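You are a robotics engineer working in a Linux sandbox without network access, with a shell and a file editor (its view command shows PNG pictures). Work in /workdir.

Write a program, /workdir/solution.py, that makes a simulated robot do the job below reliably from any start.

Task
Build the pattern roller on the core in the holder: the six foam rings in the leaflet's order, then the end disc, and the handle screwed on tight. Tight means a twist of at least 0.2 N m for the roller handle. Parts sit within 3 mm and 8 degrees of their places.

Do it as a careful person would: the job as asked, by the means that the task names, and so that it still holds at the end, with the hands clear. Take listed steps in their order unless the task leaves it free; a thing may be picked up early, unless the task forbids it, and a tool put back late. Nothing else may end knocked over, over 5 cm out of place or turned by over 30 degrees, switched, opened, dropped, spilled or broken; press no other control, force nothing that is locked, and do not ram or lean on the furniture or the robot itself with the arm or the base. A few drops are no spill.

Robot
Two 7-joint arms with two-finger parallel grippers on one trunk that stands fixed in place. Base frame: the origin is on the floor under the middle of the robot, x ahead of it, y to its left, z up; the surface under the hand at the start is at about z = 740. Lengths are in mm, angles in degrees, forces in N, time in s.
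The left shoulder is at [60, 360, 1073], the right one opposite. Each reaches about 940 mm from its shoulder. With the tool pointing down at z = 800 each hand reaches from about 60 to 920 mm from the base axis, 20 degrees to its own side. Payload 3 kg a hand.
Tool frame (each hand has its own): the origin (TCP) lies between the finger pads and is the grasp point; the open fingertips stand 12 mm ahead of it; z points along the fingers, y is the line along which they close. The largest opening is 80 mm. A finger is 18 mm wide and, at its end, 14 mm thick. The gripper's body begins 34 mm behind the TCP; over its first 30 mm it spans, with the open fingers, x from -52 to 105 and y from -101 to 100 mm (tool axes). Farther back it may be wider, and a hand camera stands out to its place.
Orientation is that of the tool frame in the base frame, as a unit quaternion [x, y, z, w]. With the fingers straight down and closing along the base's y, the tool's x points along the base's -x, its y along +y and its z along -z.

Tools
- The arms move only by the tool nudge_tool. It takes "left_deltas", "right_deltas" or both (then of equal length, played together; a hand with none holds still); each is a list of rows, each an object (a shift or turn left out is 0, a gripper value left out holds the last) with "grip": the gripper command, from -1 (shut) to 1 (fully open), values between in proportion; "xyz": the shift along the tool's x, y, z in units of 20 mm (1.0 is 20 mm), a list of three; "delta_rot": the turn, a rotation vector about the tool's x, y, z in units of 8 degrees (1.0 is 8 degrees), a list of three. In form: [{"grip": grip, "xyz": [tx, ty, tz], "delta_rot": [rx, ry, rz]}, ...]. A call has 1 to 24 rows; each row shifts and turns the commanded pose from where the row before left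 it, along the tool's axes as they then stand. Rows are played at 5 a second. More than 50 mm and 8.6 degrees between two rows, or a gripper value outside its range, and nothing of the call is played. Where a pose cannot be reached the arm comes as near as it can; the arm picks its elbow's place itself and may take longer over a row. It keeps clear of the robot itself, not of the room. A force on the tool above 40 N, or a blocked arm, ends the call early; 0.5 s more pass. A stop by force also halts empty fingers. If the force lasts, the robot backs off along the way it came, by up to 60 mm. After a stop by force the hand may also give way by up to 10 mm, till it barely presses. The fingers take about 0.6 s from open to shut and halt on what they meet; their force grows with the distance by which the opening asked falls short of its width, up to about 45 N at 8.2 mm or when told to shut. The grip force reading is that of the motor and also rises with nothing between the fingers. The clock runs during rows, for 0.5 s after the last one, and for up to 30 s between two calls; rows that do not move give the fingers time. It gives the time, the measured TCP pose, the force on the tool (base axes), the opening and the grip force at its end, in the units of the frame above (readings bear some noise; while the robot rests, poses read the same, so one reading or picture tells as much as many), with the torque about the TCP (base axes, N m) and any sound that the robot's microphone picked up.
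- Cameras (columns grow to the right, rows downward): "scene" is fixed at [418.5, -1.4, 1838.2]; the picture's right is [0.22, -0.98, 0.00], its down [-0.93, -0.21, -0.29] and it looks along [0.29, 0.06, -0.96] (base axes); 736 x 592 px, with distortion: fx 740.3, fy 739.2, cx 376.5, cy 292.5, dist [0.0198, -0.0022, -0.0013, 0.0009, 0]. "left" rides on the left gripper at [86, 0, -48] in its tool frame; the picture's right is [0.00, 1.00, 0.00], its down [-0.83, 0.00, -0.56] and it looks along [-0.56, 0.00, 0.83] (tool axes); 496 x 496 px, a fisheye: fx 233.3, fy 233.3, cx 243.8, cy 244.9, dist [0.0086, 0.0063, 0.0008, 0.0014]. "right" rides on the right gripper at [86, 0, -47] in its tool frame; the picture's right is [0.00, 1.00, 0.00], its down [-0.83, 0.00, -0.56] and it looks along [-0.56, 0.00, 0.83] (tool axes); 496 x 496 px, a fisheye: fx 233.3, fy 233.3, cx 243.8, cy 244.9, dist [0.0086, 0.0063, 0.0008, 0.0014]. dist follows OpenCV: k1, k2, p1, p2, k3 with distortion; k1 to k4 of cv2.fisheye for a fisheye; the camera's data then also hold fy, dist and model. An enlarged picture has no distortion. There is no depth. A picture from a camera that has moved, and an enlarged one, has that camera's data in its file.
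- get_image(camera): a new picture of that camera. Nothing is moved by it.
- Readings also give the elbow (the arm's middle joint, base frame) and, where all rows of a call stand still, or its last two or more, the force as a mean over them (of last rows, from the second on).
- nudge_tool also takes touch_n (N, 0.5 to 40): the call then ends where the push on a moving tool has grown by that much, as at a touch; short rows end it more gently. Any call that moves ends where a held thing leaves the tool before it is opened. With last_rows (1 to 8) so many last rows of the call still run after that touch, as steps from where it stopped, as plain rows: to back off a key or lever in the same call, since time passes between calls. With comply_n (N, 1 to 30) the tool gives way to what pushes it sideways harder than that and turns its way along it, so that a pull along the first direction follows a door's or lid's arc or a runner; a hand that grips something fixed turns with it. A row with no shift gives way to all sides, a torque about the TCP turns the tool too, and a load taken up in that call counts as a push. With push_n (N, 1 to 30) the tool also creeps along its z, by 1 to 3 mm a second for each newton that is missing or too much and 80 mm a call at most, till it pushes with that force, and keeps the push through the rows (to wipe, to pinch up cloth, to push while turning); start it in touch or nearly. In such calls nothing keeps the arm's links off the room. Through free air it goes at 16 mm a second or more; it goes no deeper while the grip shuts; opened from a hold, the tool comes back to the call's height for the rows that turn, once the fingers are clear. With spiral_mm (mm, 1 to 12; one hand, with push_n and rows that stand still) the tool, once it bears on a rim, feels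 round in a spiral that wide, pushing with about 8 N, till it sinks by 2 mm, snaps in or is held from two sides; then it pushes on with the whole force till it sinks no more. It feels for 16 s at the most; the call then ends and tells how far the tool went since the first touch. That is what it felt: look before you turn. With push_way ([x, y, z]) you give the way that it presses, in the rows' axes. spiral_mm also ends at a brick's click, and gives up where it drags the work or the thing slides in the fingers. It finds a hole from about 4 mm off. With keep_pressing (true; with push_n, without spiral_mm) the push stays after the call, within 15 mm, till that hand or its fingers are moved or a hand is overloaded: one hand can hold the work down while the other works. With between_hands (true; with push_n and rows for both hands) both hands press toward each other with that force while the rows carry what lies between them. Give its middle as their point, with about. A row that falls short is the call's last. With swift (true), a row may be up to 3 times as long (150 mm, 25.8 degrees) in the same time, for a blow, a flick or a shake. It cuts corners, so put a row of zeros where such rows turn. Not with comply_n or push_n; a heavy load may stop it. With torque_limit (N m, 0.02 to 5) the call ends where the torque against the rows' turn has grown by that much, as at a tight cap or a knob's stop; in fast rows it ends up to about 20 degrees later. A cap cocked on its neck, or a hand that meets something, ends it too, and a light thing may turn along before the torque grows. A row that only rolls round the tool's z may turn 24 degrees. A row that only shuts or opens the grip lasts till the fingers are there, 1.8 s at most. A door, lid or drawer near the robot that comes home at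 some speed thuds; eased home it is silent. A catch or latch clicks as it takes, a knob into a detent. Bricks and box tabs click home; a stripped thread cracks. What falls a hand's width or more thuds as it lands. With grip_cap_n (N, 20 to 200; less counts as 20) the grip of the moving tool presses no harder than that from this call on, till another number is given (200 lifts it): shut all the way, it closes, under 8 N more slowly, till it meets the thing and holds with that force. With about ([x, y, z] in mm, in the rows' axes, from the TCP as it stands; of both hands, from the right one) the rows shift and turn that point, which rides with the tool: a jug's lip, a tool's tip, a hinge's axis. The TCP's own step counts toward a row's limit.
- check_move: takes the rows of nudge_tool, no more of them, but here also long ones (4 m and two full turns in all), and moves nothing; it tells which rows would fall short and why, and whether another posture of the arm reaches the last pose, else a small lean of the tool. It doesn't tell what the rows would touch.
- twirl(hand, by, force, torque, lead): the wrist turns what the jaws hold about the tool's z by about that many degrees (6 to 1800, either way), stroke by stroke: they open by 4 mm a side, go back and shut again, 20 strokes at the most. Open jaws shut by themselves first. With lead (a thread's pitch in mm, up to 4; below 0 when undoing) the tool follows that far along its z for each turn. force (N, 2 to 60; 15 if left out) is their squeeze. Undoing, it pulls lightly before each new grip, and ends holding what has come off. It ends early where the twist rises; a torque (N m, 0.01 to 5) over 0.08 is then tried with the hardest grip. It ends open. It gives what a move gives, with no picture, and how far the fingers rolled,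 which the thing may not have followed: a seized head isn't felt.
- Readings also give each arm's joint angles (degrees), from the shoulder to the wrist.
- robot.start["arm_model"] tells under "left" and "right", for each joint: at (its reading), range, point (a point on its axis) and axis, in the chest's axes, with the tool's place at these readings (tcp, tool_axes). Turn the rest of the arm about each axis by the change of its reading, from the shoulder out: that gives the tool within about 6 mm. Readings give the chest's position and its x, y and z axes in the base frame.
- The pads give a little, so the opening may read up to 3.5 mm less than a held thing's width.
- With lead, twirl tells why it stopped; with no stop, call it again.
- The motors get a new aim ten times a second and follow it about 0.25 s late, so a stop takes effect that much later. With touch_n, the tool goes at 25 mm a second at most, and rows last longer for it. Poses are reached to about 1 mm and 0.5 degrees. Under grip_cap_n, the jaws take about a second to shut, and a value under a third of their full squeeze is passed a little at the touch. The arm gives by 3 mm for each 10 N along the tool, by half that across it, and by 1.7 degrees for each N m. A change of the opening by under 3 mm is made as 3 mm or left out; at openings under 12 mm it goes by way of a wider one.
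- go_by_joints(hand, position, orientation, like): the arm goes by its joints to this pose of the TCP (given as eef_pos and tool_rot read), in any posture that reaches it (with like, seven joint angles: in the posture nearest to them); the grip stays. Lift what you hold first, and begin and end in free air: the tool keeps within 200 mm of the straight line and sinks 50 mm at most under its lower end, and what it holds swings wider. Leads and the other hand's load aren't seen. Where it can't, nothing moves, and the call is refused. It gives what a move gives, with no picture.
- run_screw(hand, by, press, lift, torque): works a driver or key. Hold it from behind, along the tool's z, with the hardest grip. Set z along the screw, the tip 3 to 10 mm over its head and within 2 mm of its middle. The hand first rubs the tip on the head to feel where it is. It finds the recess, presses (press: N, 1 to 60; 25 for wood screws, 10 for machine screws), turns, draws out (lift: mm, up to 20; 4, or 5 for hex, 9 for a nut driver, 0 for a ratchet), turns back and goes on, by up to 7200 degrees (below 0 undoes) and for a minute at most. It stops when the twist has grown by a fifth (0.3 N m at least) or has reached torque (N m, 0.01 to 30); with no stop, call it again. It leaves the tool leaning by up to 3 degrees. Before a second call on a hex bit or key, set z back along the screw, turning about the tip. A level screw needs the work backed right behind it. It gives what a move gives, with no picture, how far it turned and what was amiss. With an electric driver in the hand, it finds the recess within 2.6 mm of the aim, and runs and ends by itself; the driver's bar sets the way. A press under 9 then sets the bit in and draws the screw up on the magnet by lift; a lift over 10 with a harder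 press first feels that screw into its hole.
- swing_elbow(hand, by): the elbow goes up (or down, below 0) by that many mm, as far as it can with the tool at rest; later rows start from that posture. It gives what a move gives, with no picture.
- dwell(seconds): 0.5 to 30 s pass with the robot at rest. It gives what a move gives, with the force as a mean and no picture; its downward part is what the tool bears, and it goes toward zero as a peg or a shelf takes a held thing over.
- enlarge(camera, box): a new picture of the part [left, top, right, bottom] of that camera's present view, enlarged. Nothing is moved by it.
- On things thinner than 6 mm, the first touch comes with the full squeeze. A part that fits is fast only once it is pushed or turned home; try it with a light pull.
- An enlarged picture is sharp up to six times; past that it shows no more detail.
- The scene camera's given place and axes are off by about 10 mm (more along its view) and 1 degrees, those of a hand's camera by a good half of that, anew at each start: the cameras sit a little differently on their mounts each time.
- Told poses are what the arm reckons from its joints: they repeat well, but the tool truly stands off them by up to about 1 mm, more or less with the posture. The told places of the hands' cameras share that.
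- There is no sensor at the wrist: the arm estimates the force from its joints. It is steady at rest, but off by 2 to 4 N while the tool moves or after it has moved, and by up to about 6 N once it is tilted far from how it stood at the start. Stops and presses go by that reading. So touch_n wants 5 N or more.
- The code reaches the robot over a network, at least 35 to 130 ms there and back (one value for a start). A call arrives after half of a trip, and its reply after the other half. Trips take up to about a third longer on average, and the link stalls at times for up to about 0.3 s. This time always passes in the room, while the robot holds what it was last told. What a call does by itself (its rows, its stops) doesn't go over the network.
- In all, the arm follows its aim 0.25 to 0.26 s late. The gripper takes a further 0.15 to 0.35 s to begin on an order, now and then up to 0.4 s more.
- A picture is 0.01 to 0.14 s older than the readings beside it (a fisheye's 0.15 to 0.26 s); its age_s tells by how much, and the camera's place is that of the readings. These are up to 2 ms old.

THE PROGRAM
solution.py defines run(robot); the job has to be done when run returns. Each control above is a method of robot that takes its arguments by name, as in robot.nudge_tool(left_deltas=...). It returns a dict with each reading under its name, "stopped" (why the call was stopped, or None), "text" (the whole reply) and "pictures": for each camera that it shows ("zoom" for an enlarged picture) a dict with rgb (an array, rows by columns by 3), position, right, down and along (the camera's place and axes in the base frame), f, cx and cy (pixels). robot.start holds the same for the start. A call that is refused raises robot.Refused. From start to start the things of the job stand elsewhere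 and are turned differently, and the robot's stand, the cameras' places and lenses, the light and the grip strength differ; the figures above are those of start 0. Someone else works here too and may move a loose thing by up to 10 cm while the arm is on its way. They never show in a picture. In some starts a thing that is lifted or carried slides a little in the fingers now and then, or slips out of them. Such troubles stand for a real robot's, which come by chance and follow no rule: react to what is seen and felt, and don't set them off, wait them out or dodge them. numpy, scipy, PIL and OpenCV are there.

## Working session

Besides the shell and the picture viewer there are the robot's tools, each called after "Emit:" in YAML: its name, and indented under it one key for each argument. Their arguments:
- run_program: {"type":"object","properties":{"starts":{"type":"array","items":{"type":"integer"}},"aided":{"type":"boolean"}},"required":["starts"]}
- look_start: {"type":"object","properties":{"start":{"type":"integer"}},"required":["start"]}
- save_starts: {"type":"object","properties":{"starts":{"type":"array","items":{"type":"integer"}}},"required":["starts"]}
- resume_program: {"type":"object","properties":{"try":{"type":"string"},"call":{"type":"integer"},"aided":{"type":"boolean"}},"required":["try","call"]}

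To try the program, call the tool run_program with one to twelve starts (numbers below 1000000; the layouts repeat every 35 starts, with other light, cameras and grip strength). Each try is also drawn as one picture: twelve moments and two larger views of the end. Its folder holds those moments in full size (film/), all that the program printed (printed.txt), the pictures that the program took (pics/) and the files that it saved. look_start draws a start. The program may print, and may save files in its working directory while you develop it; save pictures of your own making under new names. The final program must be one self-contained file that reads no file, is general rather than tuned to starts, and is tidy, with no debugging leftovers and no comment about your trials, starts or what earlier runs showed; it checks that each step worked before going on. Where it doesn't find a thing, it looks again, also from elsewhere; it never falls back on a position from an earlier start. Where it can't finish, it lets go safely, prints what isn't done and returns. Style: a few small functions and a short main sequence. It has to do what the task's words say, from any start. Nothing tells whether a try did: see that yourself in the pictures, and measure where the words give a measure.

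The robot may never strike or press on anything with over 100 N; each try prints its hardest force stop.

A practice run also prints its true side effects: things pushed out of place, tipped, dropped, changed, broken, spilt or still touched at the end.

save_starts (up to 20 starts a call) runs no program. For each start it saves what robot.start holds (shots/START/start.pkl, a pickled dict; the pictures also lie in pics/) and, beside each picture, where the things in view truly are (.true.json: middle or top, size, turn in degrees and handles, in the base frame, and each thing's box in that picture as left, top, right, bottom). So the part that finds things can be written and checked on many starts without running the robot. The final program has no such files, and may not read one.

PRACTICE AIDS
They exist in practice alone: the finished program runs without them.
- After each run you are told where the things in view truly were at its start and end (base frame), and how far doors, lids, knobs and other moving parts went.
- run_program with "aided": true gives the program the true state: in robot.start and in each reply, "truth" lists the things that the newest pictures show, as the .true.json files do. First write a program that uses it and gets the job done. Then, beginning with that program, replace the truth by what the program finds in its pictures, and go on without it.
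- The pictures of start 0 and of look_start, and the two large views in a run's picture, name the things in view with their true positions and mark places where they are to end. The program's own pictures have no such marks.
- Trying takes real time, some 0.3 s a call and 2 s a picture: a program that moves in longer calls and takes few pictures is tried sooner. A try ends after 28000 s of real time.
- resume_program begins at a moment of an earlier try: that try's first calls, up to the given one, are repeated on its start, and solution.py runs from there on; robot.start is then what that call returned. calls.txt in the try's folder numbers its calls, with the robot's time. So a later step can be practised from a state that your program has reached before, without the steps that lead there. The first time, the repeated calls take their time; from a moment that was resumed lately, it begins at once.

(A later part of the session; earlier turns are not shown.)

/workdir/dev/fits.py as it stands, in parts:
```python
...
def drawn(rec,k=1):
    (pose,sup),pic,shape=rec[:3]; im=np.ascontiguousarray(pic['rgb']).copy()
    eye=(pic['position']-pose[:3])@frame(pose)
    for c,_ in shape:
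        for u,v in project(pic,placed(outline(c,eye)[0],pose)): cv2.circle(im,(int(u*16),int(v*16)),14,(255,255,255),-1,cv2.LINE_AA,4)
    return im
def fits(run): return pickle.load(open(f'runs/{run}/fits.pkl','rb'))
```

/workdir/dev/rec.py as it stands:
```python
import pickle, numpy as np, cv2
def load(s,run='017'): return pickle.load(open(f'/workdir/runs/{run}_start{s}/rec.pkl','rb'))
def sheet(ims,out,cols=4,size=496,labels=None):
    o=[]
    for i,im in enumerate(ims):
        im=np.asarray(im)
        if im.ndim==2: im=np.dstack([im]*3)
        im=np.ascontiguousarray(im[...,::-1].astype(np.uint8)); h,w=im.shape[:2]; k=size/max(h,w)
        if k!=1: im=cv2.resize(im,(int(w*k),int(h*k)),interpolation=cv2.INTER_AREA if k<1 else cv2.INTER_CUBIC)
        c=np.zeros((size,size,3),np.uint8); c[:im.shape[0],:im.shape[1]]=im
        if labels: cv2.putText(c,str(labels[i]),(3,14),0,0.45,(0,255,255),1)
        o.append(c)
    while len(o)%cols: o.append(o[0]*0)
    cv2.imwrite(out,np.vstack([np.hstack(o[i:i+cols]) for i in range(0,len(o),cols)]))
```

```bash
cd /workdir && ls; ls -d */* | grep -v "^dev\|^tmp\|^shots" | tail -20; cat dev/h_log.py; cat dev/brief.sh; cat dev/fits.py; cat tmp/t14.py; cat tmp/t16.py
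```

```text
dev
pics
runs
shots
solution.py
start0
tmp
runs/042_start10
runs/042_start2
runs/042_start3
runs/042_start7
runs/043_start10
runs/043_start14
runs/043_start3
runs/044_start105
runs/044_start110
runs/044_start111
runs/044_start116
runs/044_start117
runs/044_start120
runs/044_start121
runs/044_start127
runs/044_start130
runs/044_start131
runs/044_start134
runs/044_start165
start0/pics

# ---- logging harness
import builtins, pickle, time, traceback
np.set_printoptions(suppress=True,precision=1,linewidth=200)
TRUE={}; CLOCK=[0]; SAVED=[]; VERB=1
NAMES={'red':'dotted','orange':'barred','yellow':'starred','green':'chequered','blue':'speckled','purple':'diamond','end':'disc','handle':'handle','core':'core'}
def tru(name):
    for k,t in TRUE.items():
        if NAMES[name.split()[0]] in k: return t
def err(name,pose):
    t=tru(name)
    if t is None: return '?'
    m=90 if name!='handle' else 360 if pose[4] else 60
    return np.r_[pose[:3]-t['centre'],(pose[3]+180*bool(pose[4])-t['yaw']+m/2)%m-m/2]
LOG=open('log.txt','w')
def log(*a): builtins.print('%4.0f'%CLOCK[0],*a,file=LOG,flush=True)
REPLIES=[]
def swivel(side,reply):
    S=SHOULDER[side]; E=np.array(reply[side+'_elbow']); R=Rotation.from_quat(reply[side+'_tool_rot']).as_matrix()
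    W=np.array(reply[side+'_eef_pos'])-207*R[:,2]; line=unit(W-S); up=unit(UP-line*line[2]); lat=np.cross(up,line)*np.sign(S[1])
    return np.degrees(np.arctan2((E-S)@lat,(E-S)@up))
class Spy:
    def __init__(s,r):
        s.r=r; s.start=r.start; s.Refused=r.Refused; s.see(r.start)
    def see(s,reply):
        for t in reply.get('truth') or []: TRUE[t['name']]=t
        CLOCK[0]=reply.get('clock',CLOCK[0])
    def __getattr__(s,n):
        def f(**k):
            try: reply=getattr(s.r,n)(**k)
            except s.Refused as e: log('   REFUSED',n,k,e); raise
            s.see(reply)
            if 'sound' in reply['text']: log('   SOUND',[l for l in reply['text'].split('\n') if 'sound' in l])
            for side in SHOULDER:
                if side+'_elbow' in reply and (k.get('hand')==side or side+'_deltas' in k):
                    sw=swivel(side,reply); REPLIES.append((CLOCK[0],n,side,{a:b for a,b in k.items() if 'deltas' not in a},len(k.get(side+'_deltas',[])),sw,{a:b for a,b in reply.items() if a.startswith(side) or a in('text','stopped')}))
                    if 'leant' in reply['text']: log('   LEANT',[l for l in reply['text'].split('\n') if 'leant' in l])
            if reply.get('stopped') and not (k.get('touch_n')==10 and 'as was asked' in reply['stopped']) or n=='twirl':
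                side=k.get('hand') or ('left' if 'left_deltas' in k else 'right')
                log('   ',n,side,{a:b for a,b in k.items() if 'deltas' not in a and a not in('hand','push_way')},'->',(reply['stopped'] or '').replace('the force on the tool changed by as much as was asked','TOUCH').split('; the commanded')[0].split('hand): ')[-1][:100],np.array(reply[side+'_eef_pos']),'F',np.array(reply[side+'_contact_force']),reply.get('fingers rolled',''))
            return reply
        return f
def wrap(name,after):
    f=globals()[name]
    def g(*a,**k):
        r=f(*a,**k); after(r,*a,**k); return r
    globals()[name]=g
LAST=[]
def _fit(r,picture,shape,pose,spread): LAST.append((r,picture,shape,pose,spread,__import__('sys')._getframe(2).f_code.co_name,dict(TRUE),CLOCK[0]))
wrap('fit',_fit)
wrap('find_core',lambda r,arms:log('core',r,'err',err('core',r)[[0,1,3]] if tru('core') else '?','supports',[round(float(l[0][1]),2) for l in LAST],'cam',[a.camera_shift for a in arms]))
def _id(r,picture,part,near):
    if r[0] is None or __import__('sys')._getframe(2).f_code.co_name=='identify': return
    close=__import__('sys')._getframe(2).f_code.co_name=='approach'; e=err(part.name,r[0]); odd=part is not HANDLE and (r[0][4] or r[0][2]>TABLE+part.height/2+1)
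    if close or r[1]>.5: log('  ODD' if odd and r[1]>.55 else '  identify','close' if close else 'far',part.name,r[0][:5],'sup %.2f'%r[1],'err',e)
wrap('identify',_id)
def _seated(r,picture,core,part,z):
    t=tru(part.name)
    if t and r!=(abs(t['centre'][2]-z)<6) and abs(t['centre'][2]-927)+abs(z-947)>3 and (r or picture['position'][0]<400 and t['centre'][2]!=986): log('  seated WRONG',part.name,z,r,'true z',t['centre'][2],'from',picture['position'])
wrap('shows',_seated)
wrap('survey',lambda r,arms,core,in_place:log('DONE %d'%len(in_place),r and r.part.name))
def fmt(p): return None if p is None else '%s %s room %.0f pick %s put %s'%(p.arm.side[0],p.action.__name__,p.room,change(0,p.pick).round().astype(int).tolist(),change(0,p.put).round().astype(int).tolist())
wrap('choose',lambda r,arms,scene:log('  plan',fmt(r)))
wrap('approach',lambda r,arms,scene:r[1] or log('  approach FAILED',scene.part.name))
def _rw(r,picture,pose):
    if pose[4]:
        toward=unit(picture['position']-pose[:3])@frame(pose)[:,2]
        circles=np.array([prism(12,radius,35*np.sign(toward)) for radius in (1.5,8)])
        m,a=np.median(sample(picture,logged(picture),placed(circles,pose)).mean(-1),1)
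        log('  identify end: toward %.2f contrast %.2f dist %.0f'%(toward,a-m,np.linalg.norm(picture['position']-pose[:3])),'before',err('handle',pose)[3].round() if tru('handle') else '?','after',err('handle',r)[3].round() if tru('handle') else '?')
wrap('right_way_round',_rw)
PROBES=[]
_probe=Arm.probe
def probe(self,start,depth):
    r=_probe(self,start,depth); PROBES.append(self.pose[2]); return r
Arm.probe=probe
_thread=thread_on
def thread_on(arm,part,put):
    PROBES.clear(); arm.robot.get_image(camera='left' if arm.side=='right' else 'right'); t,c=tru(part.name),tru('core')
    off=t and c and np.r_[np.array(t['centre'])-change(put,arm.pose)[:3]-[*c['centre'][:2],part.release],(t['yaw']-change(put,arm.pose)[3]-c['yaw']+45)%90-45,t['tilt']]
    r=_thread(arm,part,put); home=PROBES.pop(0)-6 if part is HANDLE else put[2]
    log('  thread_on',r,part.name,arm.side[0],'lean %.0f'%put[4],'true off',off,'gauge %.1f'%(home-put[2]),'probes',(np.array(PROBES)-home)[:14],len(PROBES),'gap',arm.gap)
    return r
wrap('take',lambda r,part,plan:r or log('  take FAILED',change(plan.pick,plan.arm.pose),'gap',plan.arm.gap))
wrap('set_down',lambda r,arm,part,*poses:log('  set_down',change(poses[0],arm.pose),'gap',arm.gap))
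_drag=drag
def drag(part,plan):
    t0=tru(part.name); _drag(part,plan); plan.arm.robot.get_image(camera=plan.arm.side); log('  dragged',change(plan.put,plan.arm.pose),'wanted',(plan.put-plan.pick)[:2],'moved',np.subtract(tru(part.name)['centre'],t0['centre']) if t0 else '?')
wrap('screw_tight',lambda r,arms,core:log('TIGHT'))
_run=run
def run(robot):
    t=time.time()
    try: _run(Spy(robot))
    except Exception: log(traceback.format_exc()); builtins.print(traceback.format_exc()[-300:])
    pickle.dump(REPLIES,open('replies.pkl','wb')); log('swivel range',*[(s,np.round([f([r[5] for r in REPLIES if r[2]==s]) for f in (min,max)])) for s in SHOULDER])
    pickle.dump([l for l in LAST if l[5] not in('identify',)],open('fits.pkl','wb'))
    log('real %.0f s'%(time.time()-t))
#!/bin/bash
# brief.sh run...: the unusual lines of a log
for r in "$@"; do f=/workdir/runs/$r/log.txt; echo "== $r: $(grep -c 'DONE' $f) rounds; probes $(grep thread_on $f | sed 's/.*\] \([0-9]*\) gap.*/\1/' | tr '\n' ' '); twirls $(grep twirl $f | awk '{printf int($NF)" "}'); $(grep -c dragged $f) drags; $(grep -c REFUSED $f) refused; core $(grep -o 'err \[[^]]*\] supp' $f | sed 's/  */ /g; s/ supp//'); $(tail -1 $f)"
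grep -v "REFUSED go_by\|identify\|plan . [a-z_]* room \([4-9]\|1[0-9]\|2[0-9]\) \|DONE\|real\|swivel\|TIGHT\|thread_on True\|twirl\| core \[\|dragged\|TOUCH \[ *[0-9.]* *[-0-9.]* *7[0-9][0-9]\|set_down \[[-0-9. ]\{0,36\}\] gap 2[5-9]\|set_down.* gap \(0.0\|42.[0-9]\)" $f | sed 's/  */ /g; s/{.position.*} //' | cut -c1-170 | head -${N:-16}; done
import sys,pickle; sys.path.insert(0,'dev')
from sol import *
from rec import sheet
def drawn(rec,k=1):
    (pose,sup),pic,shape=rec[:3]; im=np.ascontiguousarray(pic['rgb']).copy()
    eye=(pic['position']-pose[:3])@frame(pose)
    for c,_ in shape:
        for u,v in project(pic,placed(outline(c,eye)[0],pose)): cv2.circle(im,(int(u*16),int(v*16)),14,(255,255,255),-1,cv2.LINE_AA,4)
    return im
def fits(run): return pickle.load(open(f'runs/{run}/fits.pkl','rb'))
import sys,json,glob,re,time,os; sys.path.insert(0,'dev')
from sol import *
from PIL import Image
np.set_printoptions(suppress=True,precision=0,linewidth=200)
rng=np.random.default_rng(0); seen={}
for run in ('041_start2','041_start3','041_start7','041_start10'):
    calls=[l.split() for l in open(f'runs/{run}/calls.txt')]
    zs=sorted(glob.glob(f'runs/{run}/pics/*zoom.json'),key=lambda f:int(os.path.basename(f).split('_')[0])); calls=[c for c in calls if c[3]=='enlarge']; print(len(zs),len(calls))
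    for l in open(f'runs/{run}/log.txt'):
        m=re.match(r'\s*(\d+)\s+(ODD|identify) (close|far) (\w+ \w+) \[(.*?)\] sup (\S+) err \[(.*?)\]',l)
        if not m: continue
        t=int(m[1]); est=np.array(m[5].split(),float); e=np.array(m[7].split(),float); true=est[:3]-e[:3]
        part=next(p for p in PARTS if p.name==m[4])
        if true[2]<TABLE+part.height/2+2: continue
        key=(run,m[4],m[3],round(true[2])); seen[key]=seen.get(key,0)+1
        if seen[key]>(4 if m[3]=='close' else 2): continue
        for c,f in zip(calls,zs):
            if c[3]=='enlarge' and abs(float(c[1])-t)<=.6:
                f=f[:-5]
                if not os.path.exists(f+'.json'): continue
                p={k:np.array(v) for k,v in json.load(open(f+'.json')).items()}; p['rgb']=np.array(Image.open(f+'.png').convert('RGB'))
                uv=project(p,true)
                if np.abs(uv/p['rgb'].shape[0]-.5).max()>.25: continue
                t0=time.time(); pose,sup=identify(p,part,np.r_[true+np.r_[rng.normal(0,4,2),0],0,0,0])
                pose is None and print('NONE',run,t,m[3]); pose is None or print(run[9:],t,m[3],m[4],'z %.0f'%true[2],'old',m[6],'new %.2f'%sup,'err',pose[:3]-true,'pitch',pose[4],'yawerr %.0f'%((pose[3]-(est[3]-e[3])+45)%90-45),'%.1fs'%(time.time()-t0)); break
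import sys,glob; sys.path.insert(0,'dev')
from fits import *
np.set_printoptions(suppress=True,precision=1,linewidth=200)
out=[]
for run in sorted(glob.glob('runs/04[04]_*')+glob.glob('runs/035_*')):
    try: F=fits(run[5:])
    except Exception: continue
    row=[]
    for f in F[:2]:
        (seen,sup),pic,_,pose=f[:4]; R=frame(pose); d=unit(pic['position']-pose[:3])@R; w=np.cross(d,[0,1,0])
        rv=Rotation.from_matrix(frame(seen).T@R).as_rotvec(degrees=True); out.append([rv@d,rv@w,rv[1],*((seen-pose)[:3]@R)]); row.append(np.array(out[-1]))
    aims=[(f[0][0]-f[3])[[0,1,3]] for f in F if f[5]=='aim_camera']
    print(run[5:],*row,*aims)
print(np.std(out,0),np.mean(out,0))
```

```bash
cd /workdir && python3 tmp/t16.py; N=40 dev/brief.sh 044_start130 044_start165 044_start110
```

```text
035_start11 [-0.4  2.6 -0.   2.5  3.8  1.3] [-0.3  0.2  0.   2.   2.2  0.5] [-16.6  -6.9  -1.9] [-9.  -4.5 -0.1]
035_start17 [ 0.4 -0.2  0.  -2.4 -0.9 -1. ] [-0.8 -0.2  0.   4.7 -2.6 -7.8] [ 5.3 -3.2  1.1] [ 6.9  8.5 -0.6]
035_start18 [-0.3  0.1  0.   1.2 -4.8  3.8] [ 0.1  0.9 -0.  -8.2 -2.4  7. ] [-5.3 -1.8 -0.5] [-4.1 -5.3  0.6]
035_start21 [-0.4  0.3  0.   1.   4.  -5.1] [-0.7 -0.   0.  -0.3  0.2 -1.1] [-2.9  1.4  0.1] [ 1.5  3.3 -0.8]
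035_start29 [-0.1  0.9 -0.  -3.6  2.9 -0.5] [-0.   0.8 -0.  -1.9  5.7 -2.4] [  2.  -11.2  -0.4] [ 8.6 -5.4 -1. ]
035_start32 [ 0.1  0.4 -0.  -0.5  2.5 -2.9] [ 0.1  0.4 -0.  -1.5 -2.   4.6] [-1.9 -6.  -0.2] [3.1 4.7 0.6]
035_start34 [-0.7 -0.1  0.   0.   1.9  0.4] [-0.5  0.3  0.  -6.  -0.8 -5. ] [ 1.  -4.1  0.5] [ 6.3 -4.2 -0.9]
035_start4 [-0.1  0.7 -0.  -3.3  6.   3.6] [-0.   0.4 -0.   0.6 -0.  -3.3] [-2.1 -1.   0.6] [ 3.8 -3.3 -0.6]
035_start60 [-0.2  0.2  0.   1.4  0.4 -3.9] [-0.4 -1.5 -0.   1.6 -4.  -2.4] [ 2.  -5.  -0.1] [-4.3 15.4 -0.4]
035_start9 [-0.2 -0.2 -0.  -2.6  3.2  0.2] [-0.3 -0.3 -0.   0.4  3.9 -1. ] [-6.8  3.9 -0.6] [-1.8 -3.7 -1.1]
040_start2 [-0.1  0.2 -0.  -2.6  3.3 -0.4] [ 0.2  0.3 -0.  -6.6 -0.5  3.1] [-4.9  2.6  0.3] [ 0.9 -2.3 -1.5]
040_start21 [-0.4  0.3  0.   1.   4.  -5.1] [-0.7  0.   0.  -0.1  0.2 -1.1] [-3.4  1.6  0. ] [ 1.6  3.1 -0.6]
040_start25 [ 0.4  0.9 -0.  -6.3  0.5 -1.4] [ 0.2  0.3 -0.  -1.6 -1.7 -2.2] [ 4.7 -8.2  0.1] [-0.4 -5.5 -0.7]
040_start8 [ 0.  -0.1 -0.   5.5  2.  -8.9] [ -0.1   1.   -0.  -11.1   1.3   4.8] [1.2 3.6 0.6] [ 5.2 -2.4 -0.7]
044_start105 [-0.5 -2.  -0.   3.8  2.5  0.1] [-0.   0.2 -0.  -2.6  0.5 -2.7] [13.9  8.8  0.6] [ 0.9 -6.8 -2.9]
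044_start110 [ 0.3 -0.2  0.   5.3  2.7 -5.7] [-0.2 -0.3 -0.  -3.7 -4.8  6. ] [ 8.2 -7.3  0.3] [ 7.4  2.3 -1.3]
044_start111 [ 0.6  0.6 -0.  -5.4  5.8  2.7] [-0.1  0.4 -0.  10.5  0.4 -9.5] [ 4.4 -4.4  0.5] [ 4.6  0.6 -1. ]
044_start116 [ 0.7  0.5 -0.   4.8  2.2 -4.9] [ 0.3  0.7 -0.   5.2  3.2 -8. ] [-4.1 -3.7  0.1] [13.6  5.9  0.8]
044_start117 [ 0.5  0.5 -0.   4.  -2.5 -4.7] [-0.5  0.9  0.  -9.   0.9  0.5] [-1.3 -5.   0.4] [  7.1 -11.2  -1.1]
044_start120 [ 0.6 -0.2  0.  -7.9  5.7  6.2] [ 0.4  0.8 -0.  -3.7  6.7  3. ] [ 1.6 -3.6  0.3] [ 3.3 -5.2 -0.8]
044_start121 [  0.3   0.4  -0.  -14.8  -2.5   3.1] [-0.2 -0.5 -0.  -0.2  6.2  1.4] [-4.6 -2.9  0. ] [ 2.7  2.5 -0.4]
044_start127 [ 0.2  0.5 -0.  -3.8 -0.   2.9] [ 0.3  0.2 -0.  -7.1  3.8  3.9] [ 5.2 -8.1 -1. ] [ 3.3 -2.3 -2.1]
044_start130 [-0.2  0.6 -0.   8.5  1.8 -4.9] [ 0.6  0.6 -0.  -0.8 -4.8  7.7] [-5.3 -2.1 -0.5] [ 8.9 -1.7 -0.6]
044_start131 [ 0.3  1.  -0.  -0.7  3.5 -4.4] [-0.6  0.7  0.   0.3  7.1  4. ] [-4.  -6.6  0.6] [ 4.  -6.7 -0.4]
044_start134 [ 0.9  4.  -0.1  2.8 -1.2 -6. ] [ 0.1 -0.5 -0.  -5.6 -1.6  5.9]
044_start165 [ 0.2 -0.5 -0.  -0.1  4.6  6.9] [-0.3 -0.5 -0.  -1.2 -1.3 -6.1] [ 0.7  1.5 -0. ] [-3.2 -3.  -1.3]
[0.4 0.8 0.  4.8 3.1 4.4] [-0.   0.3 -0.  -1.1  1.3 -0.6]
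== 044_start130: 19 rounds; probes 1 1 1 1 1 1 1 1 ; twirls 1120 364 44 ; 3 drags; 0 refused; core err [ 0.6 0.4 -0.2]; 1332 real 1080 s
 335 plan l drag room -3 pick [850, 149, 763, 85, 28, -8] put [797, 150, 763, 55, 28, -8]
 361 plan l drag room -3 pick [852, 147, 763, 85, 28, -8] put [799, 149, 763, 55, 28, -8]
 407 ODD close purple ring [843.7 126.9 766. 0. 0. ] sup 0.65 err [ 0.7 -1.1 17. -42. ]
 457 ODD close purple ring [844.4 127.4 766. 0. 0. ] sup 0.65 err [ 1.4 -0.6 17. -42. ]
 457 approach FAILED purple ring
 496 ODD close purple ring [843.9 128.2 766. 0. 0. ] sup 0.65 err [ 0.9 0.2 17. -42. ]
 540 ODD close purple ring [844.6 127.6 766. 0. 0. ] sup 0.65 err [ 1.6 -0.4 17. -42. ]
 540 approach FAILED purple ring
 580 ODD close purple ring [843.9 126.5 766. 0. 0. ] sup 0.65 err [ 0.9 -1.5 17. -42. ]
 628 ODD close purple ring [844.4 127.5 766. 0. 0. ] sup 0.65 err [ 1.4 -0.5 17. -42. ]
 628 approach FAILED purple ring
 668 ODD close purple ring [844.1 128.1 766. 0. 0. ] sup 0.65 err [ 1.1 0.1 17. -42. ]
 715 ODD close purple ring [844.4 127.5 766. 0. 0. ] sup 0.65 err [ 1.4 -0.5 17. -42. ]
 715 approach FAILED purple ring
 756 ODD close purple ring [844.4 127.9 766. 0. 0. ] sup 0.65 err [ 1.4 -0.1 17. -42. ]
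 802 ODD close purple ring [844.1 128.2 766. 0. 0. ] sup 0.65 err [ 1.1 0.2 17. -42. ]
== 044_start165: 15 rounds; probes 1 1 1 1 1 1 1 1 ; twirls 1120 364 2 ; 2 drags; 0 refused; core err [ 0.7 -0.6 0.4];  969 real 799 s
 136 plan l put_on_core room 3 pick [726, 548, 755, 70, 20, 0] put [712, 150, 933, 6, 20, 0]
 159 go_by_joints left -> the held thing left the tool [ 745.6 286. 1073.1] F [ 2.6 -10.5 -3. ] 
 373 plan l drag room -5 pick [850, 153, 763, 80, 24, -8] put [799, 134, 763, 50, 24, -8]
 399 plan l drag room -5 pick [853, 151, 763, 80, 24, -8] put [802, 132, 763, 50, 24, -8]
 445 ODD close purple ring [845.8 105.1 766. 0. 0. ] sup 0.65 err [ 2.8 -1.9 17. -35. ]
== 044_start110: 11 rounds; probes 1 1 1 1 1 6 1 5 ; twirls 1120 332 8 ; 0 drags; 0 refused; core err [ 0.3 2.1 -0.1];  790 real 648 s
 351 ODD close purple ring [597.9 -83.3 766. 0. 0. ] sup 0.65 err [ -7.1 -10.3 17. -24. ]
```

```bash
cd /workdir && cat > tmp/t17.py <<'E'
import sys,glob; sys.path.insert(0,'dev')
from fits import *
from PIL import Image
np.set_printoptions(suppress=True,precision=1,linewidth=200)
ims=[]
for run,ts in (('044_start130',(407,457,496,540)),('044_start165',(445,)),('044_start110',(351,))):
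    F=fits(run)
    for f in F:
        if f[5]=='attempt' and any(abs(f[7]-t)<1 for t in ts):
            print(run,round(f[7]),len(f[2]),f[0][0],'%.2f'%f[0][1],'from',f[3],'cam',f[1]['position'])
            ims.append(cv2.resize(drawn(f),(380,380)))
while len(ims)%4: ims.append(0*ims[0])
Image.fromarray(np.vstack([np.hstack(ims[i:i+4]) for i in range(0,len(ims),4)])).save('tmp/a.png')
E
python3 tmp/t17.py
```

```text
044_start130 407 3 [844.5 128.  749.  -40.4   0.    0. ] 0.53 from [842.5 128.4 749.  -48.4   0.    0. ] cam [853.5 112.  941.1]
044_start130 407 1 [843.3 127.5 759.4 -48.4   8.9  -7.6] 0.78 from [843.  127.7 758.  -48.4   0.    0. ] cam [853.5 112.  941.1]
044_start130 457 3 [844.7 128.2 749.   44.7   0.    0. ] 0.65 from [844.  127.3 749.   42.4   0.    0. ] cam [860.2 104.9 939.1]
044_start130 457 1 [843.8 128.4 758.8  42.4  -0.7  19.8] 0.78 from [844.8 126.3 758.   42.4   0.    0. ] cam [860.2 104.9 939.1]
044_start130 496 3 [844.9 128.  749.  -53.1   0.    0. ] 0.64 from [842.3 128.5 749.  -47.4   0.    0. ] cam [852.3 113.2 941.9]
044_start130 496 1 [843.6 128.7 759.  -47.4  19.3   5.1] 0.72 from [842.8 127.8 758.  -47.4   0.    0. ] cam [852.3 113.2 941.9]
044_start130 540 3 [844.7 128.  749.  -51.4   0.    0. ] 0.64 from [843.9 128.1 749.  -48.1   0.    0. ] cam [861.2 106.3 939.4]
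044_start130 540 1 [843.9 128.5 758.8 -48.1  23.4   4.4] 0.75 from [844.8 127.1 758.  -48.1   0.    0. ] cam [861.2 106.3 939.4]
044_start165 445 3 [844.7 105.1 749.  -52.6   0.    0. ] 0.62 from [842.2 107.3 749.  -54.9   0.    0. ] cam [865.3  93.6 927.4]
044_start165 445 1 [844.9 105.7 758.4 -54.9  16.9  -0.4] 0.68 from [843.3 106.7 758.  -54.9   0.    0. ] cam [865.3  93.6 927.4]
044_start110 351 3 [ 754.1 -114.1  749.   163.2    0.     0. ] 0.18 from [ 628.6 -123.4  749.   -59.7    0.     0. ] cam [ 543.9 -156.   867.2]
044_start110 351 1 [606.1 -72.3 750.7 -59.7   1.   -4.7] 0.85 from [ 622.2 -125.9  758.   -59.7    0.     0. ] cam [ 543.9 -156.   867.2]
```

View /workdir/tmp/a.png

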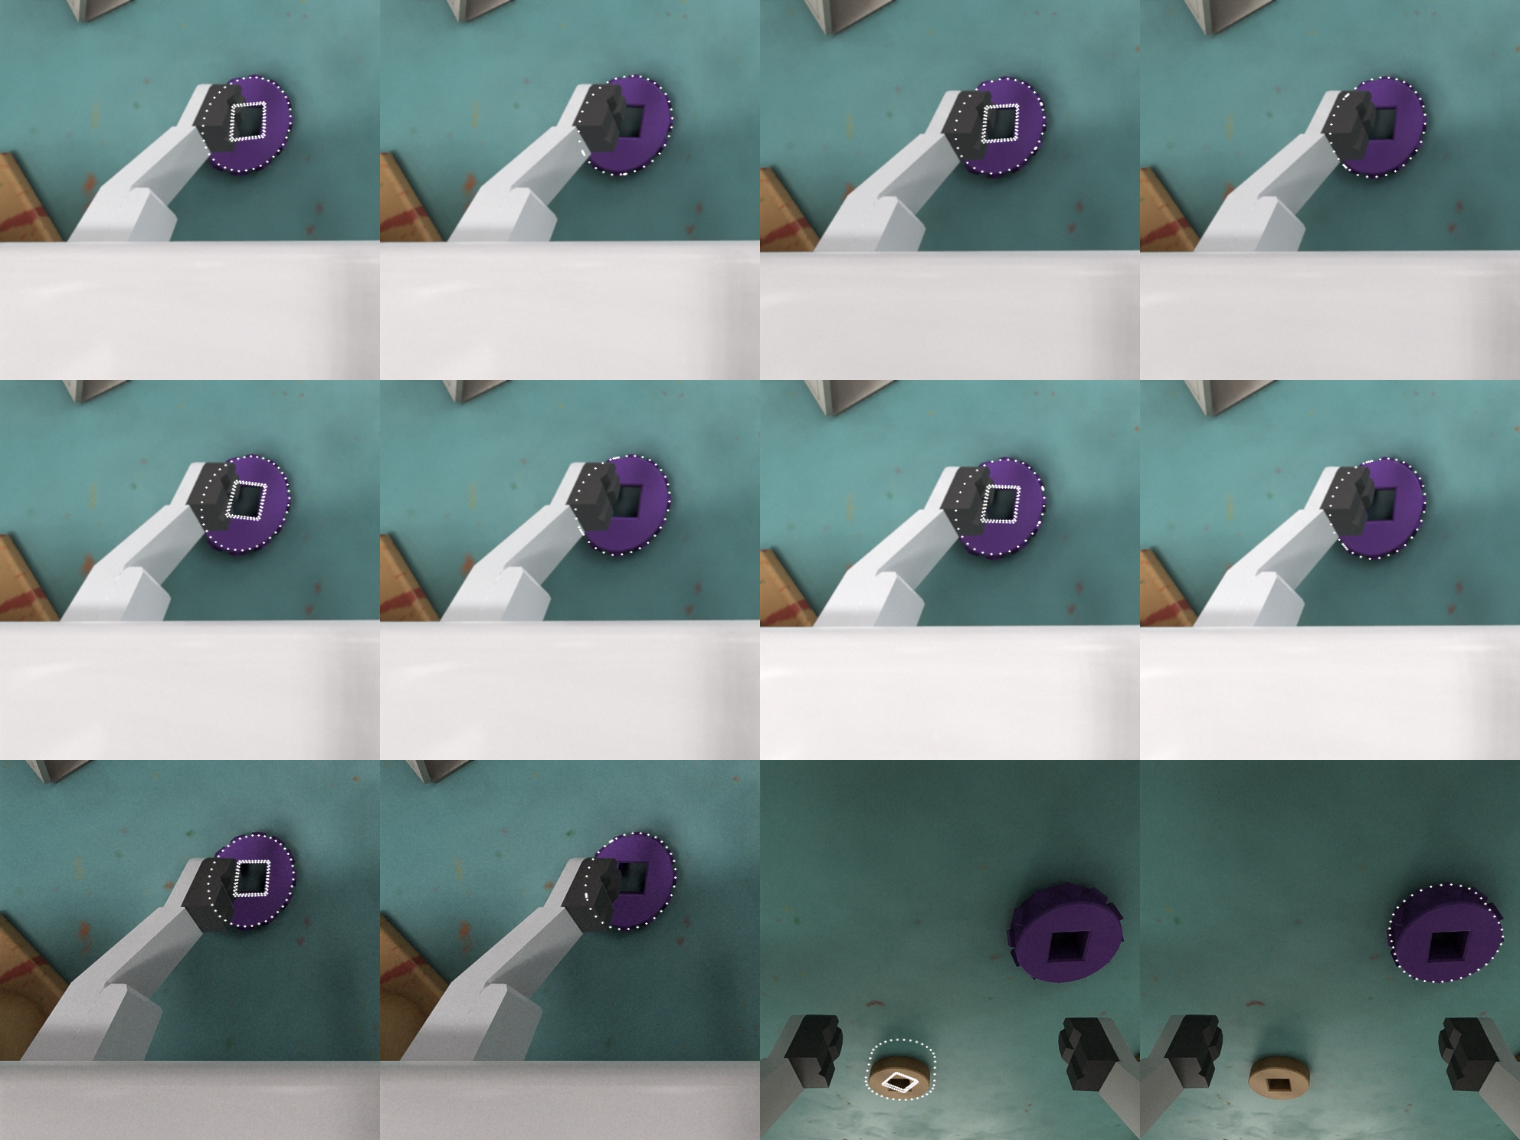

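```bash
cd /workdir && for r in 105 116 127; do echo == $r; grep -B9 -m3 "approach FAILED" runs/044_start$r/log.txt | sed 's/  */ /g' | cut -c1-150; done
```

```text
== 105
 365 identify far purple ring [856.7 125.8 749. 57.1 0. ] sup 0.95 err [ 0.7 -2.2 0. 0.1]
 365 DONE 5 purple ring
 365 plan l put_on_core room 10 pick [850, 134, 756, 0, -28, 0] put [710, 49, 934, 33, -28, 0]
 383 identify close purple ring [856.9 126.3 749. 57.4 0. ] sup 0.93 err [ 0.9 -1.7 0. 0.4]
 383 plan l drag room 22 pick [828, 160, 763, 40, 4, -8] put [768, 220, 763, 40, 4, -8]
 407 identify close purple ring [858.5 127.9 749. 58.7 0. ] sup 0.94 err [ 2.5 -0.1 0. 1.7]
 407 plan l put_on_core room 9 pick [857, 128, 756, -180, 30, 0] put [713, 51, 934, 33, 30, 0]
 426 identify close purple ring [857.1 129.8 749. 59.2 0. ] sup 0.88 err [1.1 1.8 0. 2.2]
 426 plan l drag room 22 pick [835, 168, 763, 30, 0, -8] put [755, 188, 763, 30, 0, -8]
 426 approach FAILED purple ring
--
 441 identify far purple ring [856.8 125.7 749. 50.8 0. ] sup 0.93 err [ 0.8 -2.3 0. -6.2]
 441 DONE 5 purple ring
 441 plan l put_on_core room 10 pick [850, 134, 756, 0, -28, 0] put [710, 49, 934, 33, -28, 0]
 459 identify close purple ring [857.1 126.2 749. 60.8 0. ] sup 0.93 err [ 1.1 -1.8 0. 3.8]
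 459 plan l drag room 17 pick [856, 170, 769, 0, -24, 0] put [856, 190, 769, 0, -24, 0]
 481 identify close purple ring [858.2 126.1 749. 58.6 0. ] sup 0.95 err [ 2.2 -1.9 0. 1.6]
 481 plan l put_on_core room 9 pick [857, 126, 756, -180, 30, 0] put [713, 51, 934, 33, 30, 0]
 500 identify close purple ring [857. 129.8 749. 58.7 0. ] sup 0.88 err [1. 1.8 0. 1.7]
 500 plan l drag room 21 pick [854, 174, 763, 5, -8, -8] put [774, 194, 763, 5, -8, -8]
 500 approach FAILED purple ring
== 116
 232 identify far orange ring [815.5 1.7 749. -61.8 0. ] sup 0.92 err [1.5 0.7 0. 1.2]
 232 DONE 1 orange ring
 232 plan l drag room 18 pick [798, 43, 769, -160, 16, 0] put [811, 40, 769, -150, 16, 0]
 259 identify close orange ring [815.2 0. 749. -64.1 0. ] sup 0.80 err [ 1.2 -1. 0. -1.1]
 259 plan l put_on_core room 8 pick [814, 0, 755, -10, -20, 0] put [710, -48, 933, -36, -20, 0]
 277 identify close orange ring [814.4 0. 749. -64. 0. ] sup 0.93 err [ 0.4 -1. 0. -1. ]
 277 plan l drag room 17 pick [804, 42, 775, -170, 16, -8] put [797, 60, 775, -160, 16, -8]
 304 identify close orange ring [815.1 -0.4 749. -63.1 0. ] sup 0.82 err [ 1.1 -1.4 0. -0.1]
 304 plan l put_on_core room 8 pick [814, 0, 755, -10, -20, 0] put [710, -48, 933, -37, -20, 0]
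 304 approach FAILED orange ring
--
 311 identify far orange ring [815.5 1.7 749. -61.6 0. ] sup 0.95 err [1.5 0.7 0. 1.4]
 311 DONE 1 orange ring
 311 plan l put_on_core room 8 pick [814, 2, 755, -10, -20, 0] put [710, -48, 933, -39, -20, 0]
 329 identify close orange ring [814.4 0.2 749. -63.1 0. ] sup 0.91 err [ 0.4 -0.8 0. -0.1]
 329 plan l drag room 17 pick [804, 42, 775, -170, 16, -8] put [797, 60, 775, -160, 16, -8]
 355 identify close orange ring [815.2 -0.1 749. -63.5 0. ] sup 0.82 err [ 1.2 -1.1 0. -0.5]
 355 plan l put_on_core room 8 pick [814, 0, 755, -10, -20, 0] put [710, -48, 933, -37, -20, 0]
 373 identify close orange ring [814. -0. 749. -64.9 0. ] sup 0.95 err [ 0. -1. 0. -1.9]
 373 plan l drag room 17 pick [804, 42, 775, -170, 16, -8] put [797, 60, 775, -160, 16, -8]
 373 approach FAILED orange ring
== 127
 400 plan l put_on_core room 22 pick [697, 79, 753, 70, 0, 0] put [660, 201, 931, 29, 0, 0]
 425 thread_on True purple ring l lean 0 true off [ 0.3 -0. 0.2 -0.9 0. ] gauge 0.0 probes [0.] 1 gap 52.4
 433 identify end: toward -0.24 contrast -0.03 dist 519 before 180.0 after 180.0
 433 identify far end disc [891.3 143.1 745. -18.7 0. ] sup 0.97 err [-1.7 1.1 0. -1.7]
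 433 identify end: toward -0.82 contrast 1.20 dist 962 before -0.0 after -0.0
 433 identify far end disc [890.8 140.1 745. 72.9 0. ] sup 0.99 err [-2.2 -1.9 0. -0.1]
 433 DONE 6 end disc
 433 plan l drag room 12 pick [859, 171, 768, -155, 60, -24] put [799, 111, 768, -155, 60, -24]
 458 identify end: toward 0.67 contrast 1.29 dist 339 before -179.0 after 1.0
 458 approach FAILED end disc
```

```bash
cd /workdir && sed 's/  */ /g; s/{.position.*} //' runs/044_start117/log.txt | cut -c1-165 | grep -v "identify end" | awk '/left the tool/{p=1} p' | head -70
```

```text
 298 nudge_tool right {} -> the held thing left the tool [ 793.4 1.6 1031. ] F [-0.1 0.2 2. ] 
 298 set_down [ -1.1 0.1 275.2 -0.5 -0. 0. ] gap 0.0
 307 ODD far green ring [793.1 -0.5 766. 0. 0. ] sup 0.65 err [ 0.1 -2.5 -1. -39. ]
 317 ODD far green ring [794.2 -1. 766. 0. 0. ] sup 0.65 err [ 1.2 -3. -1. -39. ]
 328 ODD far green ring [792.2 2.4 766. 0. 0. ] sup 0.65 err [ -0.8 0.4 -1. -39. ]
 328 ODD far green ring [794.5 1.6 766. 0. 0. ] sup 0.65 err [ 1.5 -0.4 -1. -39. ]
 344 ODD far green ring [795.4 -2.2 766. 0. 0. ] sup 0.65 err [ 2.4 -4.2 -1. -39. ]
 344 ODD far green ring [794.6 -6.8 766. 0. 0. ] sup 0.65 err [ 1.6 -8.8 -1. -39. ]
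 355 DONE 3 green ring
 355 plan r move_over room 16 pick [793, 0, 769, -10, -10, 0] put [487, -11, 779, 20, 15, 25]
 371 identify close green ring [796.2 5. 766. 0. 0. ] sup 0.33 err [ 3.2 3. -1. -39. ]
 371 approach FAILED green ring
 379 ODD far green ring [793.4 -0.9 766. 0. 0. ] sup 0.65 err [ 0.4 -2.9 -1. -39. ]
 389 ODD far green ring [794.1 -1.8 766. 0. 0. ] sup 0.60 err [ 1.1 -3.8 -1. -39. ]
 401 ODD far green ring [792. 2.3 766. 0. 0. ] sup 0.65 err [ -1. 0.3 -1. -39. ]
 401 ODD far green ring [794.9 1.8 766. 0. 0. ] sup 0.65 err [ 1.9 -0.2 -1. -39. ]
 416 ODD far green ring [795.3 -2.2 766. 0. 0. ] sup 0.65 err [ 2.3 -4.2 -1. -39. ]
 416 ODD far green ring [794.8 -7.2 766. 0. 0. ] sup 0.65 err [ 1.8 -9.2 -1. -39. ]
 427 DONE 3 green ring
 427 plan r move_over room 16 pick [793, -2, 769, 60, -20, 0] put [485, -12, 778, 30, 5, 25]
 444 ODD close green ring [796.5 4.9 766. 0. 0. ] sup 0.65 err [ 3.5 2.9 -1. -39. ]
 444 plan r move_over room 10 pick [796, 4, 769, 60, -20, 0] put [540, -11, 778, 0, 5, 25]
 469 set_down [ 1. -0.4 -2.4 -0.3 -0. -0. ] gap 54.8
 478 identify far green ring [570.1 -19.6 749. -1.2 0. ] sup 0.91 err [ 0.1 2.4 0. -1.2]
 478 identify far green ring [570.3 -23.9 749. -0.6 0. ] sup 0.93 err [ 0.3 -1.9 0. -0.6]
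 478 DONE 3 green ring
 478 plan l put_on_core room 22 pick [570, -24, 753, 20, 0, 0] put [711, 99, 931, 20, 0, 0]
 496 identify close green ring [570.7 -22.3 749. -0.5 0. ] sup 0.89 err [ 0.7 -0.3 0. -0.5]
 496 plan l put_on_core room 22 pick [571, -22, 753, 20, 0, 0] put [711, 99, 931, 20, 0, 0]
 521 thread_on True green ring l lean 0 true off [ 0.7 -1.7 -3.3 -1.9 180. ] gauge 0.0 probes [-6.8] 1 gap 51.8
 529 identify far blue ring [571.6 258.9 749. -42.2 0. ] sup 0.86 err [ 1.6 1.9 0. -1.2]
 529 identify far blue ring [572.6 256.1 749. -39.2 0. ] sup 0.94 err [ 2.6 -0.9 0. 1.8]
 529 DONE 4 blue ring
 529 plan l put_on_core room 22 pick [572, 259, 754, 0, 10, 0] put [712, 99, 932, 42, 10, 0]
 546 identify close blue ring [570.7 257.6 749. -40.4 0. ] sup 0.88 err [0.7 0.6 0. 0.6]
 546 plan l put_on_core room 22 pick [571, 258, 754, 0, 10, 0] put [712, 99, 932, 40, 10, 0]
 572 thread_on True blue ring l lean 10 true off [ 1.5 -1.4 0.9 -1. 0. ] gauge 0.0 probes [-3.8] 1 gap 52.2
 581 identify far purple ring [ 744.9 -182. 749. -76.1 0. ] sup 0.93 err [-2.1 4. 0. 2.9]
 581 identify far purple ring [ 744.1 -188.5 749. -78.6 0. ] sup 0.93 err [-2.9 -2.5 0. 0.4]
 581 DONE 5 purple ring
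 581 plan r put_on_core room 22 pick [745, -188, 754, 30, 10, 0] put [711, 98, 932, -162, 10, 0]
 600 identify close purple ring [ 746.2 -185.5 749. -79.2 0. ] sup 0.92 err [-0.8 0.5 0. -0.2]
 600 plan r put_on_core room 22 pick [747, -185, 754, 30, 10, 0] put [711, 98, 932, -161, 10, 0]
 638 thread_on True purple ring r lean 10 true off [ 1.2 -1.9 -5.4 -2.9 0. ] gauge 0.0 probes [25.6 26.6 26.1 5.3] 4 gap 51.8
 647 identify far end disc [598.9 93.6 745. 62.1 0. ] sup 1.00 err [0.9 2.6 0. 0.1]
 647 identify far end disc [599. 90. 745. -27.9 0. ] sup 1.00 err [ 1. -1. 0. 0.1]
 647 DONE 6 end disc
 647 plan r put_on_core room 22 pick [598, 94, 754, -10, -10, 0] put [711, 98, 950, 17, -10, 0]
 666 identify close end disc [598.6 91.7 745. 61.8 0. ] sup 1.00 err [ 0.6 0.7 0. -0.2]
 666 plan r put_on_core room 22 pick [598, 92, 754, -10, -10, 0] put [711, 98, 950, 18, -10, 0]
 702 thread_on True end disc r lean -10 true off [ 1. -1.6 0.5 1. 0. ] gauge 0.0 probes [ 2.2 2. 2.2 -0.9] 4 gap 45.9
 711 identify far handle [680.4 183.7 753. 180.2 -90. ] sup 1.00 err [0.4 1.7 0. 0.2]
 711 identify far handle [680.3 179.8 753. 181.8 -90. ] sup 0.93 err [ 0.3 -2.2 0. 1.8]
 711 DONE 7 handle
 711 plan r move_over room 9 pick [656, 184, 756, -180, 40, 0] put [418, 11, 756, 120, 40, 0]
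 730 identify close handle [679.8 180.3 753. 179.4 -90. ] sup 1.00 err [-0.2 -1.7 0. -0.6]
 730 plan r move_over room 9 pick [656, 181, 756, 179, 40, 0] put [418, 11, 756, 120, 40, 0]
 756 nudge_tool right {'touch_n': 8} -> TOUCH [417.8 8.8 756.3] F [-0.5 -2.3 2.9] 
 756 set_down [-0.2 -1.9 0.3 -0.1 0.1 0.2] gap 29.2
 765 identify far handle [430.2 -6.9 753. 120.3 -90. ] sup 1.00 err [ 0.2 4.1 0. -0.7]
 765 identify far handle [430.3 -10.4 753. 120.1 -90. ] sup 1.00 err [ 0.3 0.6 0. -0.9]
 765 DONE 7 handle
 765 plan l move_over room 20 pick [442, -30, 756, 120, -20, 0] put [488, -121, 798, 30, 70, 0]
 784 identify close handle [430.3 -13.6 753. 120.2 -90. ] sup 1.00 err [ 0.3 -2.6 0. -0.8]
 784 plan l move_over room 21 pick [442, -33, 756, 120, -20, 0] put [488, -121, 798, 30, 70, 0]
 814 nudge_tool left {'touch_n': 8} -> TOUCH [ 488.4 -122. 800.2] F [-0.1 0.2 -1. ] 
 814 set_down [-0. -1.4 2.2 0.2 0.3 0. ] gap 28.5
 824 identify far handle [ 485.8 -118.6 775. -31.4 0. ] sup 1.00 err [-1.2 4.4 0. -1.4]
 824 identify far handle [ 486.1 -123.2 775. 31. 0. ] sup 1.00 err [-0.9 -0.2 0. 1. ]
 824 DONE 7 handle
```

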